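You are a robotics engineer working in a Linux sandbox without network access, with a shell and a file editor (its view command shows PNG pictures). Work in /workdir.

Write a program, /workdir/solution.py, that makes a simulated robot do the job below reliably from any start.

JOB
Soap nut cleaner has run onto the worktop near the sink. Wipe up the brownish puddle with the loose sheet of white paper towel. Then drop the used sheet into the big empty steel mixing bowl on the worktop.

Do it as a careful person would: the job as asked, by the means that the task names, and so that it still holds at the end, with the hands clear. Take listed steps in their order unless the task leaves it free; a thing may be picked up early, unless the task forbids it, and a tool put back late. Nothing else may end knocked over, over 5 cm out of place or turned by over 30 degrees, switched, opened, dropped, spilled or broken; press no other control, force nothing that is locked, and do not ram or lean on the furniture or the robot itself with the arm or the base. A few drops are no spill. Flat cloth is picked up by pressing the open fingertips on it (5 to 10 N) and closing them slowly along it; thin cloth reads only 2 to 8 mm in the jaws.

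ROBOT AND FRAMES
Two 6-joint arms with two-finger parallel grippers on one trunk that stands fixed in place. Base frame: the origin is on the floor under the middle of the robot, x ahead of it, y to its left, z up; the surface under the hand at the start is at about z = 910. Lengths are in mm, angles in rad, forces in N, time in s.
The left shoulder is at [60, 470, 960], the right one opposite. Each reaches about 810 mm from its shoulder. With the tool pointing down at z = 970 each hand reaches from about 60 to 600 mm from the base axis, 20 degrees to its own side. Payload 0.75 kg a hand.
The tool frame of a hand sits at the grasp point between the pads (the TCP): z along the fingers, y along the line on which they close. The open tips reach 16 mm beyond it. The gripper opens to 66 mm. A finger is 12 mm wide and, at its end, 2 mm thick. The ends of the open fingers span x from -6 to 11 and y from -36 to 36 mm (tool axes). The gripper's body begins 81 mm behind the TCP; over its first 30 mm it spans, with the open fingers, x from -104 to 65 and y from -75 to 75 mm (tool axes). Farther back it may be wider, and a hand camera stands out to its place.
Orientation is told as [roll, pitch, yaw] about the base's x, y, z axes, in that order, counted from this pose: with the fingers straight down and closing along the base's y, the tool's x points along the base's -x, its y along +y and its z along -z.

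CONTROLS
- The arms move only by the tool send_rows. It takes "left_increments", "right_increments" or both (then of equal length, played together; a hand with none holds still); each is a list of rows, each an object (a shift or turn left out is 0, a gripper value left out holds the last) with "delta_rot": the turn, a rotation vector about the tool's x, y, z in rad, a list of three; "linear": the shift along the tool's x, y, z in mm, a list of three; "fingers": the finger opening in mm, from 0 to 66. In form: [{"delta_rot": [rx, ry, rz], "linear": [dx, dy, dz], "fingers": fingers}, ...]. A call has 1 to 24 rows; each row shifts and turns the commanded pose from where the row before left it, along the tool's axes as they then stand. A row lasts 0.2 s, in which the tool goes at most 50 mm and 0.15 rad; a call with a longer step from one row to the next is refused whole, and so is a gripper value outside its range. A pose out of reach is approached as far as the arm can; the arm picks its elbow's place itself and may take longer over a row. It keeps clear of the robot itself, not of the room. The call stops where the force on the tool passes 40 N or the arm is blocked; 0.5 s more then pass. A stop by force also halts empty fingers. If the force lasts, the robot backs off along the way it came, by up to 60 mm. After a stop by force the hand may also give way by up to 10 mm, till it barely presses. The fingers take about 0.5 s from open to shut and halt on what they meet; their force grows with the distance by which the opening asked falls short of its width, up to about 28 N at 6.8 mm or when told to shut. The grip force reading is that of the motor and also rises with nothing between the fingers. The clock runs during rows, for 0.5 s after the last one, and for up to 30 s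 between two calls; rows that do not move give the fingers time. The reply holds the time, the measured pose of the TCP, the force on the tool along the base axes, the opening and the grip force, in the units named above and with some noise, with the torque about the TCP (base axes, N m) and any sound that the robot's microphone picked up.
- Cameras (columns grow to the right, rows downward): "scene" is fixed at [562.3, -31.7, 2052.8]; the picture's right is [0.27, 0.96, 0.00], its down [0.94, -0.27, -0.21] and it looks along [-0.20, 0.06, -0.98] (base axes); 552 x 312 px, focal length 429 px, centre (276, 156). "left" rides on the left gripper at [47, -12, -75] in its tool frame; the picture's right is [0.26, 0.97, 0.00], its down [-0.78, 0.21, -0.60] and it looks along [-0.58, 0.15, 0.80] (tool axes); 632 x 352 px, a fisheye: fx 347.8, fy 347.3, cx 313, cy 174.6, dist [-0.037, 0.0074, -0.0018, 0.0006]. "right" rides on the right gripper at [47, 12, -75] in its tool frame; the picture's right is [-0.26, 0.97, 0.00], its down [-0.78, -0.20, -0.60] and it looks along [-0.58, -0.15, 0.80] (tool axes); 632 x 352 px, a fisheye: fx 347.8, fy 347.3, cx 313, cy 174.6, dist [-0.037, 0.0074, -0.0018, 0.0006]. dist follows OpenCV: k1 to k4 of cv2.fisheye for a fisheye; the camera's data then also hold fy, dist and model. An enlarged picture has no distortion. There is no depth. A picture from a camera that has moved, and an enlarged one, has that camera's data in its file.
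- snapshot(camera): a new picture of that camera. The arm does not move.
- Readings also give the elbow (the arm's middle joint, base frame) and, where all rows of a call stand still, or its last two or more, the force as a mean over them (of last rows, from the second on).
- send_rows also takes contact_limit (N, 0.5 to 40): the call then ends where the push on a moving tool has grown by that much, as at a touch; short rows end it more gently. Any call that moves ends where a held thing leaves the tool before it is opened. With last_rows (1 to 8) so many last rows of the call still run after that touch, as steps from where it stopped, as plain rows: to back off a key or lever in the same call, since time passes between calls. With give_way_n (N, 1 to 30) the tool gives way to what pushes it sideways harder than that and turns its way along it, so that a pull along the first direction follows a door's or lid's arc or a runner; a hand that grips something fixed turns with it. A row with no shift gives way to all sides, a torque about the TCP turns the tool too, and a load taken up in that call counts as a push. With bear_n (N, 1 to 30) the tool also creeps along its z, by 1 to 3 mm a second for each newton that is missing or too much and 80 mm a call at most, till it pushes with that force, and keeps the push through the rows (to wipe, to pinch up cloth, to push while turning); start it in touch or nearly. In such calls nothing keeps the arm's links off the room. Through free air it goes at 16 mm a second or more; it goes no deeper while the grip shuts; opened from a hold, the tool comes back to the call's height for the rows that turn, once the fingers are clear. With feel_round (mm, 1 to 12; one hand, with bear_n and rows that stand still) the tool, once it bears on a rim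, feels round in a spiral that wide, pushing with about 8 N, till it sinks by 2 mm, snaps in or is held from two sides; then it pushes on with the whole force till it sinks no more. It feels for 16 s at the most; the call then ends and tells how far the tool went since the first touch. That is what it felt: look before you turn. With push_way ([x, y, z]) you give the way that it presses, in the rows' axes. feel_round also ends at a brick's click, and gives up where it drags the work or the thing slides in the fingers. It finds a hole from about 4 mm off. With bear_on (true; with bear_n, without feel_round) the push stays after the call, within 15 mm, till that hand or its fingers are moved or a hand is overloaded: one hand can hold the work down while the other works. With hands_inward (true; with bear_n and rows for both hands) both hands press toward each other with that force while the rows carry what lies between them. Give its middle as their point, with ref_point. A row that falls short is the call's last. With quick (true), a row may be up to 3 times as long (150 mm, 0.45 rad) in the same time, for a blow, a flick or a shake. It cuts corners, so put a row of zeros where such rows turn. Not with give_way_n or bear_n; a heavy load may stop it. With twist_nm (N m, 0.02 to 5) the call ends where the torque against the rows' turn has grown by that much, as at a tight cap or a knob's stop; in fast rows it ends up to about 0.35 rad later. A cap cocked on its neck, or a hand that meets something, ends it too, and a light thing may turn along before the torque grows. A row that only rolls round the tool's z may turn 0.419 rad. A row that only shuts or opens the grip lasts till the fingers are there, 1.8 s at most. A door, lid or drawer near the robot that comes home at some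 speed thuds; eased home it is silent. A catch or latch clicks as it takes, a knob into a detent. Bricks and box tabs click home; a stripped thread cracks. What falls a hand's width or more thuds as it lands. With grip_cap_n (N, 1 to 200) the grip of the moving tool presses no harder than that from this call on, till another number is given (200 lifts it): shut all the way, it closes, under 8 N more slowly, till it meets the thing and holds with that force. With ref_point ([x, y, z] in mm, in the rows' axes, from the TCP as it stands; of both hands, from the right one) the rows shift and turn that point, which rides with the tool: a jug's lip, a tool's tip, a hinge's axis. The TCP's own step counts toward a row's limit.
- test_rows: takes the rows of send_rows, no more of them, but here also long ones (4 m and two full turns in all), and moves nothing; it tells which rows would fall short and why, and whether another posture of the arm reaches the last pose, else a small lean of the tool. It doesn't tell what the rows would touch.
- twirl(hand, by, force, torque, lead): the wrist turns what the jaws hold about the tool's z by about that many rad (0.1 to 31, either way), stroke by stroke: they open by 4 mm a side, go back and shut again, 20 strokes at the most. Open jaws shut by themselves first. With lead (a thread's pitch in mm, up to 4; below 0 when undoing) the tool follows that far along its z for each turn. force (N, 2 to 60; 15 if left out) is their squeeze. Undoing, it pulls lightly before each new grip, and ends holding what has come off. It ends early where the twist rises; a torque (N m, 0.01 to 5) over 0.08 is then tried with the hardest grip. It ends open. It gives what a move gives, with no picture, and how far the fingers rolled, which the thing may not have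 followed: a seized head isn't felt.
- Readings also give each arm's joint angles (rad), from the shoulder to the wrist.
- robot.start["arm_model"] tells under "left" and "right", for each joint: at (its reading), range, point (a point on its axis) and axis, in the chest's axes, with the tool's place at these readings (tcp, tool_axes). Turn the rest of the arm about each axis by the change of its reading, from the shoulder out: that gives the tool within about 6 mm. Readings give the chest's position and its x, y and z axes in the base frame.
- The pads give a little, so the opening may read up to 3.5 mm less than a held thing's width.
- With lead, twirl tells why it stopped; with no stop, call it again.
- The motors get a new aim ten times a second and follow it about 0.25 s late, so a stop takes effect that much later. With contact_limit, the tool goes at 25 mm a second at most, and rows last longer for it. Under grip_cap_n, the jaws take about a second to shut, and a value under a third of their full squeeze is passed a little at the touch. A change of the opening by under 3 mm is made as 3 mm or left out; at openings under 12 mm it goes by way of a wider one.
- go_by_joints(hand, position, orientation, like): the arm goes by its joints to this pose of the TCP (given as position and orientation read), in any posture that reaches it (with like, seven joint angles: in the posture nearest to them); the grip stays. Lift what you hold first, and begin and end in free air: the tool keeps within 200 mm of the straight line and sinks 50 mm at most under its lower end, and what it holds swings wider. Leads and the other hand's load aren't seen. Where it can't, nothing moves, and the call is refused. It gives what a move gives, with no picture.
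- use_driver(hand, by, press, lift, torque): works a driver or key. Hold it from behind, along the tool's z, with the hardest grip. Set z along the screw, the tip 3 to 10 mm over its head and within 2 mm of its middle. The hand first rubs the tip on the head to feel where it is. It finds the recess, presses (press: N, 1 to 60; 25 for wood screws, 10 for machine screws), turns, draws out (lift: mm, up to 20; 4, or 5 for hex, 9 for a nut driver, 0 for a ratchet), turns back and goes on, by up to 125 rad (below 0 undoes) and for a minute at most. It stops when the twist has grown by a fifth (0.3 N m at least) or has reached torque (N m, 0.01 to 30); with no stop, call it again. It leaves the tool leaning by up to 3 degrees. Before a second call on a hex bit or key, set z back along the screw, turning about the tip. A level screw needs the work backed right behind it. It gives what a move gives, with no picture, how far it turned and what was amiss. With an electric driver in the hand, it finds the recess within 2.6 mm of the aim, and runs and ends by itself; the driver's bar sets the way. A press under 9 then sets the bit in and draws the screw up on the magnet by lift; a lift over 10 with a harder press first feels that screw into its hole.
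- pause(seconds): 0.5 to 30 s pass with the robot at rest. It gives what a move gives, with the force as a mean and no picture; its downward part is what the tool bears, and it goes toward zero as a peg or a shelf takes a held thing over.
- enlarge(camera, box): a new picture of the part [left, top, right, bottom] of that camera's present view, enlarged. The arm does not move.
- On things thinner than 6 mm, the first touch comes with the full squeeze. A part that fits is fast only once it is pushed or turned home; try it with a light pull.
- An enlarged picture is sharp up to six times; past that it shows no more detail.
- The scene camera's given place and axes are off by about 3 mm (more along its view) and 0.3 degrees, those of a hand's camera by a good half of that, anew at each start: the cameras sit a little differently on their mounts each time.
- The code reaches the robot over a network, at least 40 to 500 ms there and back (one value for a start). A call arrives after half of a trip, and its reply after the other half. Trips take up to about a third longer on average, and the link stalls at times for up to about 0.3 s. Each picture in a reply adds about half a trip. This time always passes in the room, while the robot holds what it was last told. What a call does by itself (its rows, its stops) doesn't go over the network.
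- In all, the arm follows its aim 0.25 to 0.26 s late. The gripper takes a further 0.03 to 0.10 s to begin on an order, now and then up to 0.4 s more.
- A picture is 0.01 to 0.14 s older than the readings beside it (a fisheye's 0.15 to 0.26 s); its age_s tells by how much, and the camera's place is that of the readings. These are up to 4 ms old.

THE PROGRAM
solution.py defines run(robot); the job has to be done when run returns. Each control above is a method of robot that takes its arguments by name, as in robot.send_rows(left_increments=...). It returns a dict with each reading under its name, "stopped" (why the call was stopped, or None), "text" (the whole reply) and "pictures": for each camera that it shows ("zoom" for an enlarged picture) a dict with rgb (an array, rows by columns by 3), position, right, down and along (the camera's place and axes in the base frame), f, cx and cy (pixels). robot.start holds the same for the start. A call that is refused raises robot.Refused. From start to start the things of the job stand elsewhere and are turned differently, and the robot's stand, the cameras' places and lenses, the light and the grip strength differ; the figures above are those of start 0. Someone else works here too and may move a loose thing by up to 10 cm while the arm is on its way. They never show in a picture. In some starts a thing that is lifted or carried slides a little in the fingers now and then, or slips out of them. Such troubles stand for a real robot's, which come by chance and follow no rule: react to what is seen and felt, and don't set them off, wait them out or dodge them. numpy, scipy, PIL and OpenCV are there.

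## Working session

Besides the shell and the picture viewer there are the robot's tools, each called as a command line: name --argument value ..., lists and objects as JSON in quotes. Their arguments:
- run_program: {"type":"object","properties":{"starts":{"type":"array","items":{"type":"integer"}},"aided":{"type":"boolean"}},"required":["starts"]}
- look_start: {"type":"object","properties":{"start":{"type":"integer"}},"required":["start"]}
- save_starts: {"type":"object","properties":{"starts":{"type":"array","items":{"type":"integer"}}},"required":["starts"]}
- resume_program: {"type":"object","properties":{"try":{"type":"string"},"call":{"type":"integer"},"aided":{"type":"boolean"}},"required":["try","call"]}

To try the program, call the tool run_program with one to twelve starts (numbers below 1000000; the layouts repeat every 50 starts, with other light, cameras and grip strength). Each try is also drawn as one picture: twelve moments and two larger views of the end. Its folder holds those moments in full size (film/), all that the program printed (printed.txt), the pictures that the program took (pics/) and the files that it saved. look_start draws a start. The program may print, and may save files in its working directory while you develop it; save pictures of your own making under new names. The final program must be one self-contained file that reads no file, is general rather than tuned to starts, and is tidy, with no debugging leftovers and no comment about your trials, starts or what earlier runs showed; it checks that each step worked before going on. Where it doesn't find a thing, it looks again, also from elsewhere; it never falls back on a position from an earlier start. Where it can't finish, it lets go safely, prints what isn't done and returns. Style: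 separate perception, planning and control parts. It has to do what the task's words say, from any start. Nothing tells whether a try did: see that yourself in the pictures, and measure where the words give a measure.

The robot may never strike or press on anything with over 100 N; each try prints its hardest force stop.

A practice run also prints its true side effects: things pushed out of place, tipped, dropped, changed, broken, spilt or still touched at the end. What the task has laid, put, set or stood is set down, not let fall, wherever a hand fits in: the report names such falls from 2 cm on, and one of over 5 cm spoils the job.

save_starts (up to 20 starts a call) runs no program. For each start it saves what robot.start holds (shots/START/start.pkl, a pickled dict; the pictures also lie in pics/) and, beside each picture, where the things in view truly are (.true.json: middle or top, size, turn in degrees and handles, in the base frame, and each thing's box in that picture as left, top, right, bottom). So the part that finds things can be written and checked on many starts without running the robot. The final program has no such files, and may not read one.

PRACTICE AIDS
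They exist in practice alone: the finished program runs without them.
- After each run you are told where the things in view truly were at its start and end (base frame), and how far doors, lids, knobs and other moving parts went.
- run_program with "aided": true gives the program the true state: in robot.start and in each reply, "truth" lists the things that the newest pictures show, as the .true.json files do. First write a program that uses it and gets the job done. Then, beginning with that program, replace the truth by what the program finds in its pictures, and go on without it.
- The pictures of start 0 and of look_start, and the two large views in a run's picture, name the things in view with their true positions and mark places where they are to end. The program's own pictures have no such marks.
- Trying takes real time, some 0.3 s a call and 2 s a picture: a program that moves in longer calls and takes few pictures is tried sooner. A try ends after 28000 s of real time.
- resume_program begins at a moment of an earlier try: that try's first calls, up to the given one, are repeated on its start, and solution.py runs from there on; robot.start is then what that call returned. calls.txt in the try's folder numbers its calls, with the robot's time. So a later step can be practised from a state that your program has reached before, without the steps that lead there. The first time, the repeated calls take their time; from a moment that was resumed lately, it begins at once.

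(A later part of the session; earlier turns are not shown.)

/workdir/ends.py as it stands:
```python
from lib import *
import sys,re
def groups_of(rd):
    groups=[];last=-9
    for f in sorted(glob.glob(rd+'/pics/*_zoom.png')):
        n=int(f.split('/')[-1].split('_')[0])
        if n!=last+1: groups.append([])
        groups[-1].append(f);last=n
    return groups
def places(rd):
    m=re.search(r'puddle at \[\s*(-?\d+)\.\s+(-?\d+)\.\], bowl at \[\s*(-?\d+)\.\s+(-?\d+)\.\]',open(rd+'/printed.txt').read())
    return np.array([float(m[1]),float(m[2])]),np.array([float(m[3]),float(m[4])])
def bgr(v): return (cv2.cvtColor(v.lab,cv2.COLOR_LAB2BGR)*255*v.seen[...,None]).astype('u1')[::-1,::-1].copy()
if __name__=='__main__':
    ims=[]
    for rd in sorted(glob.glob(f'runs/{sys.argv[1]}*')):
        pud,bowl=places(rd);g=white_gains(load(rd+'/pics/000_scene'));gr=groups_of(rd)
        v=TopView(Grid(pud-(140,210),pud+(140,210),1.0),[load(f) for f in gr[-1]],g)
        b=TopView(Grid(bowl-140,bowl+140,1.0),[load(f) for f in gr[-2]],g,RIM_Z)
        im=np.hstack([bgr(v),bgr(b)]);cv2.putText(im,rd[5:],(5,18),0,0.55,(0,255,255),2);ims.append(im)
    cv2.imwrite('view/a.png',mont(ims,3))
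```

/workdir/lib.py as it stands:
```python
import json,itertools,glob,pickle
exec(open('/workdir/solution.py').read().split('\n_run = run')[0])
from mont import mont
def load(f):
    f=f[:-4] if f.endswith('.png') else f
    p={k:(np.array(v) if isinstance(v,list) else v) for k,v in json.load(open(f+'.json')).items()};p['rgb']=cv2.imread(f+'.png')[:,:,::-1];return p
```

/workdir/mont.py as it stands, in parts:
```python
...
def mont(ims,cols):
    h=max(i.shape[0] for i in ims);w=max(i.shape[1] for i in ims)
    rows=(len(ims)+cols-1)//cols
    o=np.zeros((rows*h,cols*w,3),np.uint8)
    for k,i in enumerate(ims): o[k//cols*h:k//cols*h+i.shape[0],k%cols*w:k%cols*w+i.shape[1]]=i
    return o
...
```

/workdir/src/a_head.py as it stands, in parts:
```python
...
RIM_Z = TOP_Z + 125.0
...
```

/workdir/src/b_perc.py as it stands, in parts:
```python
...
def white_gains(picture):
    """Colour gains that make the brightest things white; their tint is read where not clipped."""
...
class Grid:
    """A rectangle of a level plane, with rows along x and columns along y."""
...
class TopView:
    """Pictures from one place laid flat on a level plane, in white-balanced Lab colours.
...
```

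```bash
cd /workdir && cat > ends2.py <<'E'
from ends import *
ims=[]
for rd in sorted(glob.glob(f'runs/{sys.argv[1]}*')):
    pud,bowl=places(rd);sc=load(rd+'/pics/001_scene');g=white_gains(load(rd+'/pics/000_scene'));gr=groups_of(rd)
    G=Grid(pud-(140,200),pud+(140,200),1.0)
    def covers(group): return TopView(G,[load(f) for f in group],g).seen.mean()>0.9
    last=[x for x in gr if covers(x)][-1]
    a=TopView(Grid(pud-(140,80),pud+(140,80),1.0),[sc],g);v=TopView(G,[load(f) for f in last],g)
    b=TopView(Grid(bowl-140,bowl+140,1.0),[load(f) for f in gr[-1]],g,RIM_Z)
    im=np.hstack([bgr(a),np.zeros((280,3,3),'u1'),bgr(v),bgr(b)]);cv2.putText(im,rd[9:],(5,18),0,0.55,(0,255,255),2);ims.append(im)
cv2.imwrite('view/a.png',mont(ims,2))
E
python3 ends2.py 018
```

```text
Traceback (most recent call last):
  File "/workdir/ends2.py", line 4, in <module>
    pud,bowl=places(rd);sc=load(rd+'/pics/001_scene');g=white_gains(load(rd+'/pics/000_scene'));gr=groups_of(rd)
                           ~~~~^^^^^^^^^^^^^^^^^^^^^^
  File "/workdir/lib.py", line 6, in load
    p={k:(np.array(v) if isinstance(v,list) else v) for k,v in json.load(open(f+'.json')).items()};p['rgb']=cv2.imread(f+'.png')[:,:,::-1];return p
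                                                                         ~~~~^^^^^^^^^^^
FileNotFoundError: [Errno 2] No such file or directory: 'runs/018_start25/pics/001_scene.json'
```

View /workdir/view/a.png

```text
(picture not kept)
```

View /workdir/runs/018_start25/film.png

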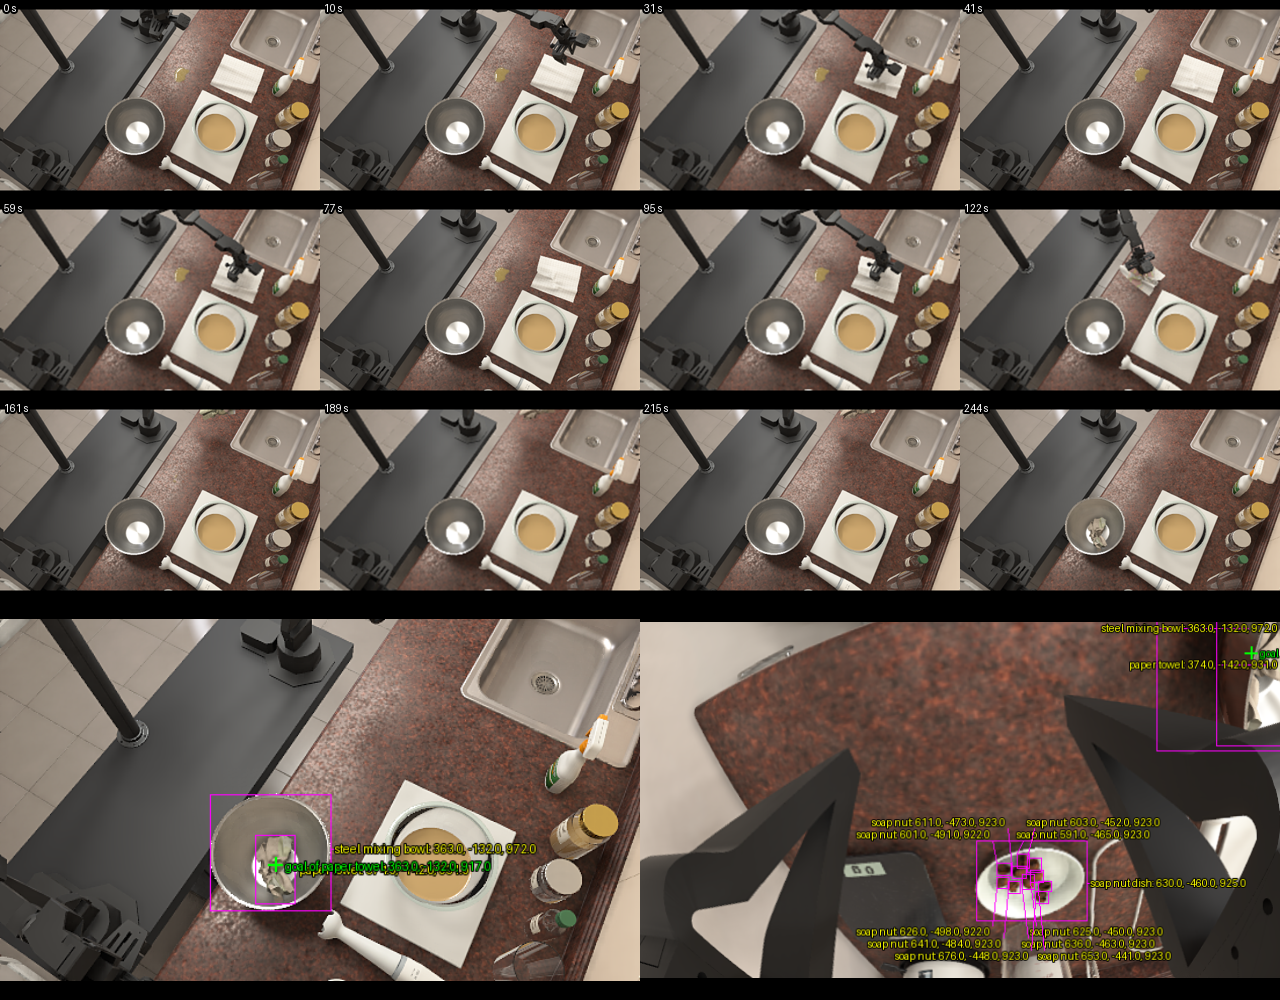

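View /workdir/runs/018_start31/film.png

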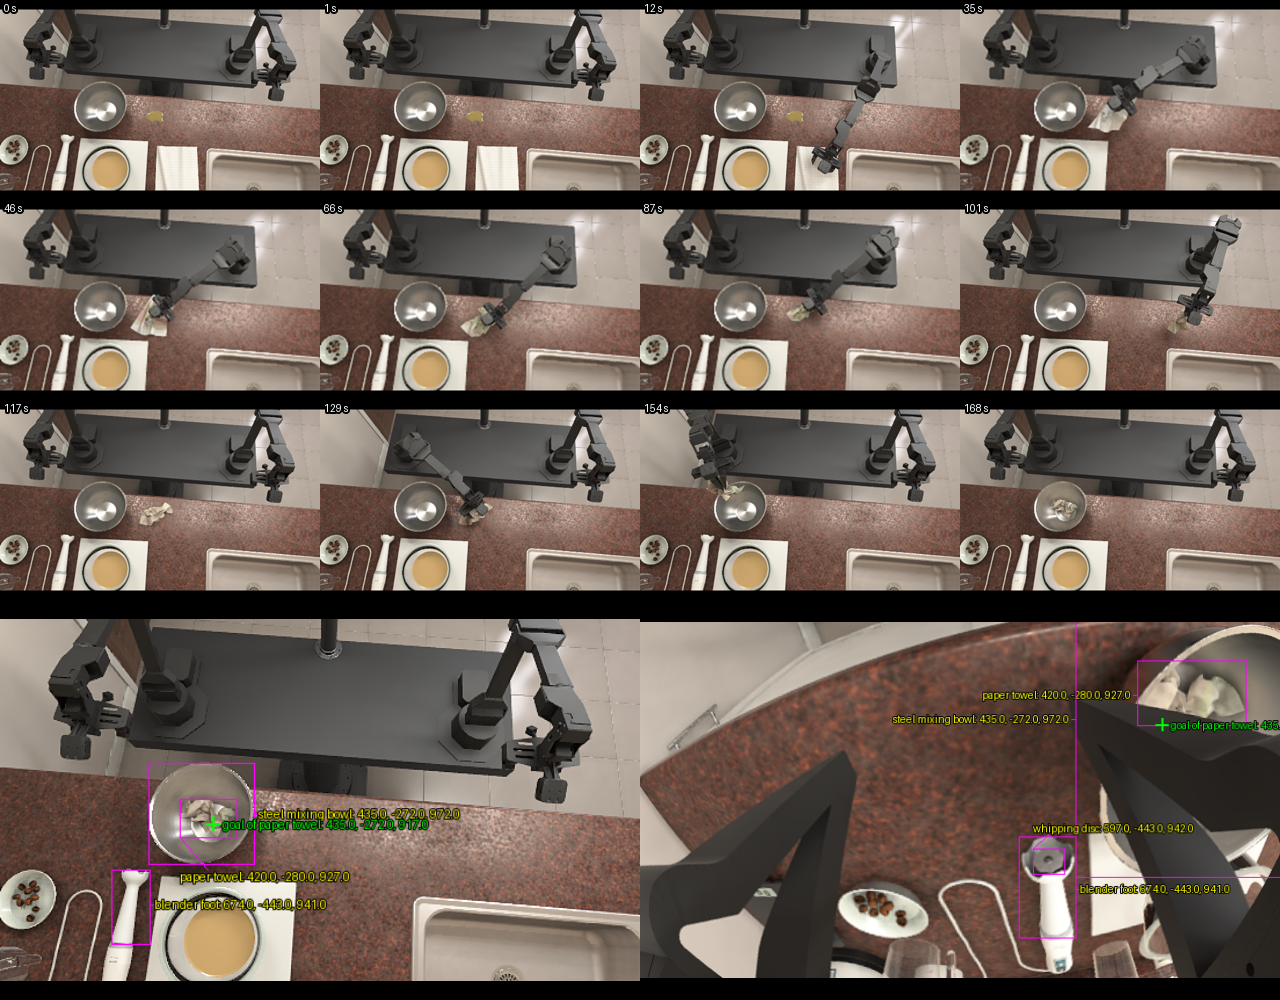

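```bash
cd /workdir && sed -i "s#pics/001_scene#pics/000_scene#" ends2.py && python3 ends2.py 018 && echo ok; head -50 runs/018_start25/calls.txt | cut -c1-220
```

```text
ok
1 2.6 s send_rows
2 2.8 s snapshot
3 3.9 s enlarge
4 4.3 s enlarge
5 4.7 s snapshot
6 5.5 s snapshot
7 9.5 s send_rows
8 9.8 s snapshot
9 12.8 s send_rows
10 14.8 s send_rows
11 16.9 s send_rows
12 17.1 s snapshot
13 19.5 s send_rows
14 21.8 s send_rows
15 24.2 s send_rows
16 30.6 s send_rows
17 32.9 s send_rows
18 35.5 s send_rows
19 36.6 s go_by_joints
20 40.0 s send_rows
21 40.3 s snapshot
22 41.0 s snapshot
23 44.9 s send_rows
24 45.2 s snapshot
25 48.2 s send_rows
26 50.2 s send_rows
27 52.2 s send_rows
28 52.5 s snapshot
29 54.9 s send_rows
30 57.1 s send_rows
31 59.5 s send_rows
32 66.3 s send_rows
33 68.5 s send_rows
34 71.1 s send_rows
35 72.2 s go_by_joints
36 75.7 s send_rows
37 76.1 s snapshot
38 76.9 s snapshot
39 80.8 s send_rows
40 81.1 s snapshot
41 84.2 s send_rows
42 86.2 s send_rows
43 88.2 s send_rows
44 88.5 s snapshot
45 90.9 s send_rows
46 93.1 s send_rows
47 95.3 s send_rows
48 107.5 s send_rows
49 110.4 s send_rows
50 111.6 s go_by_joints
```

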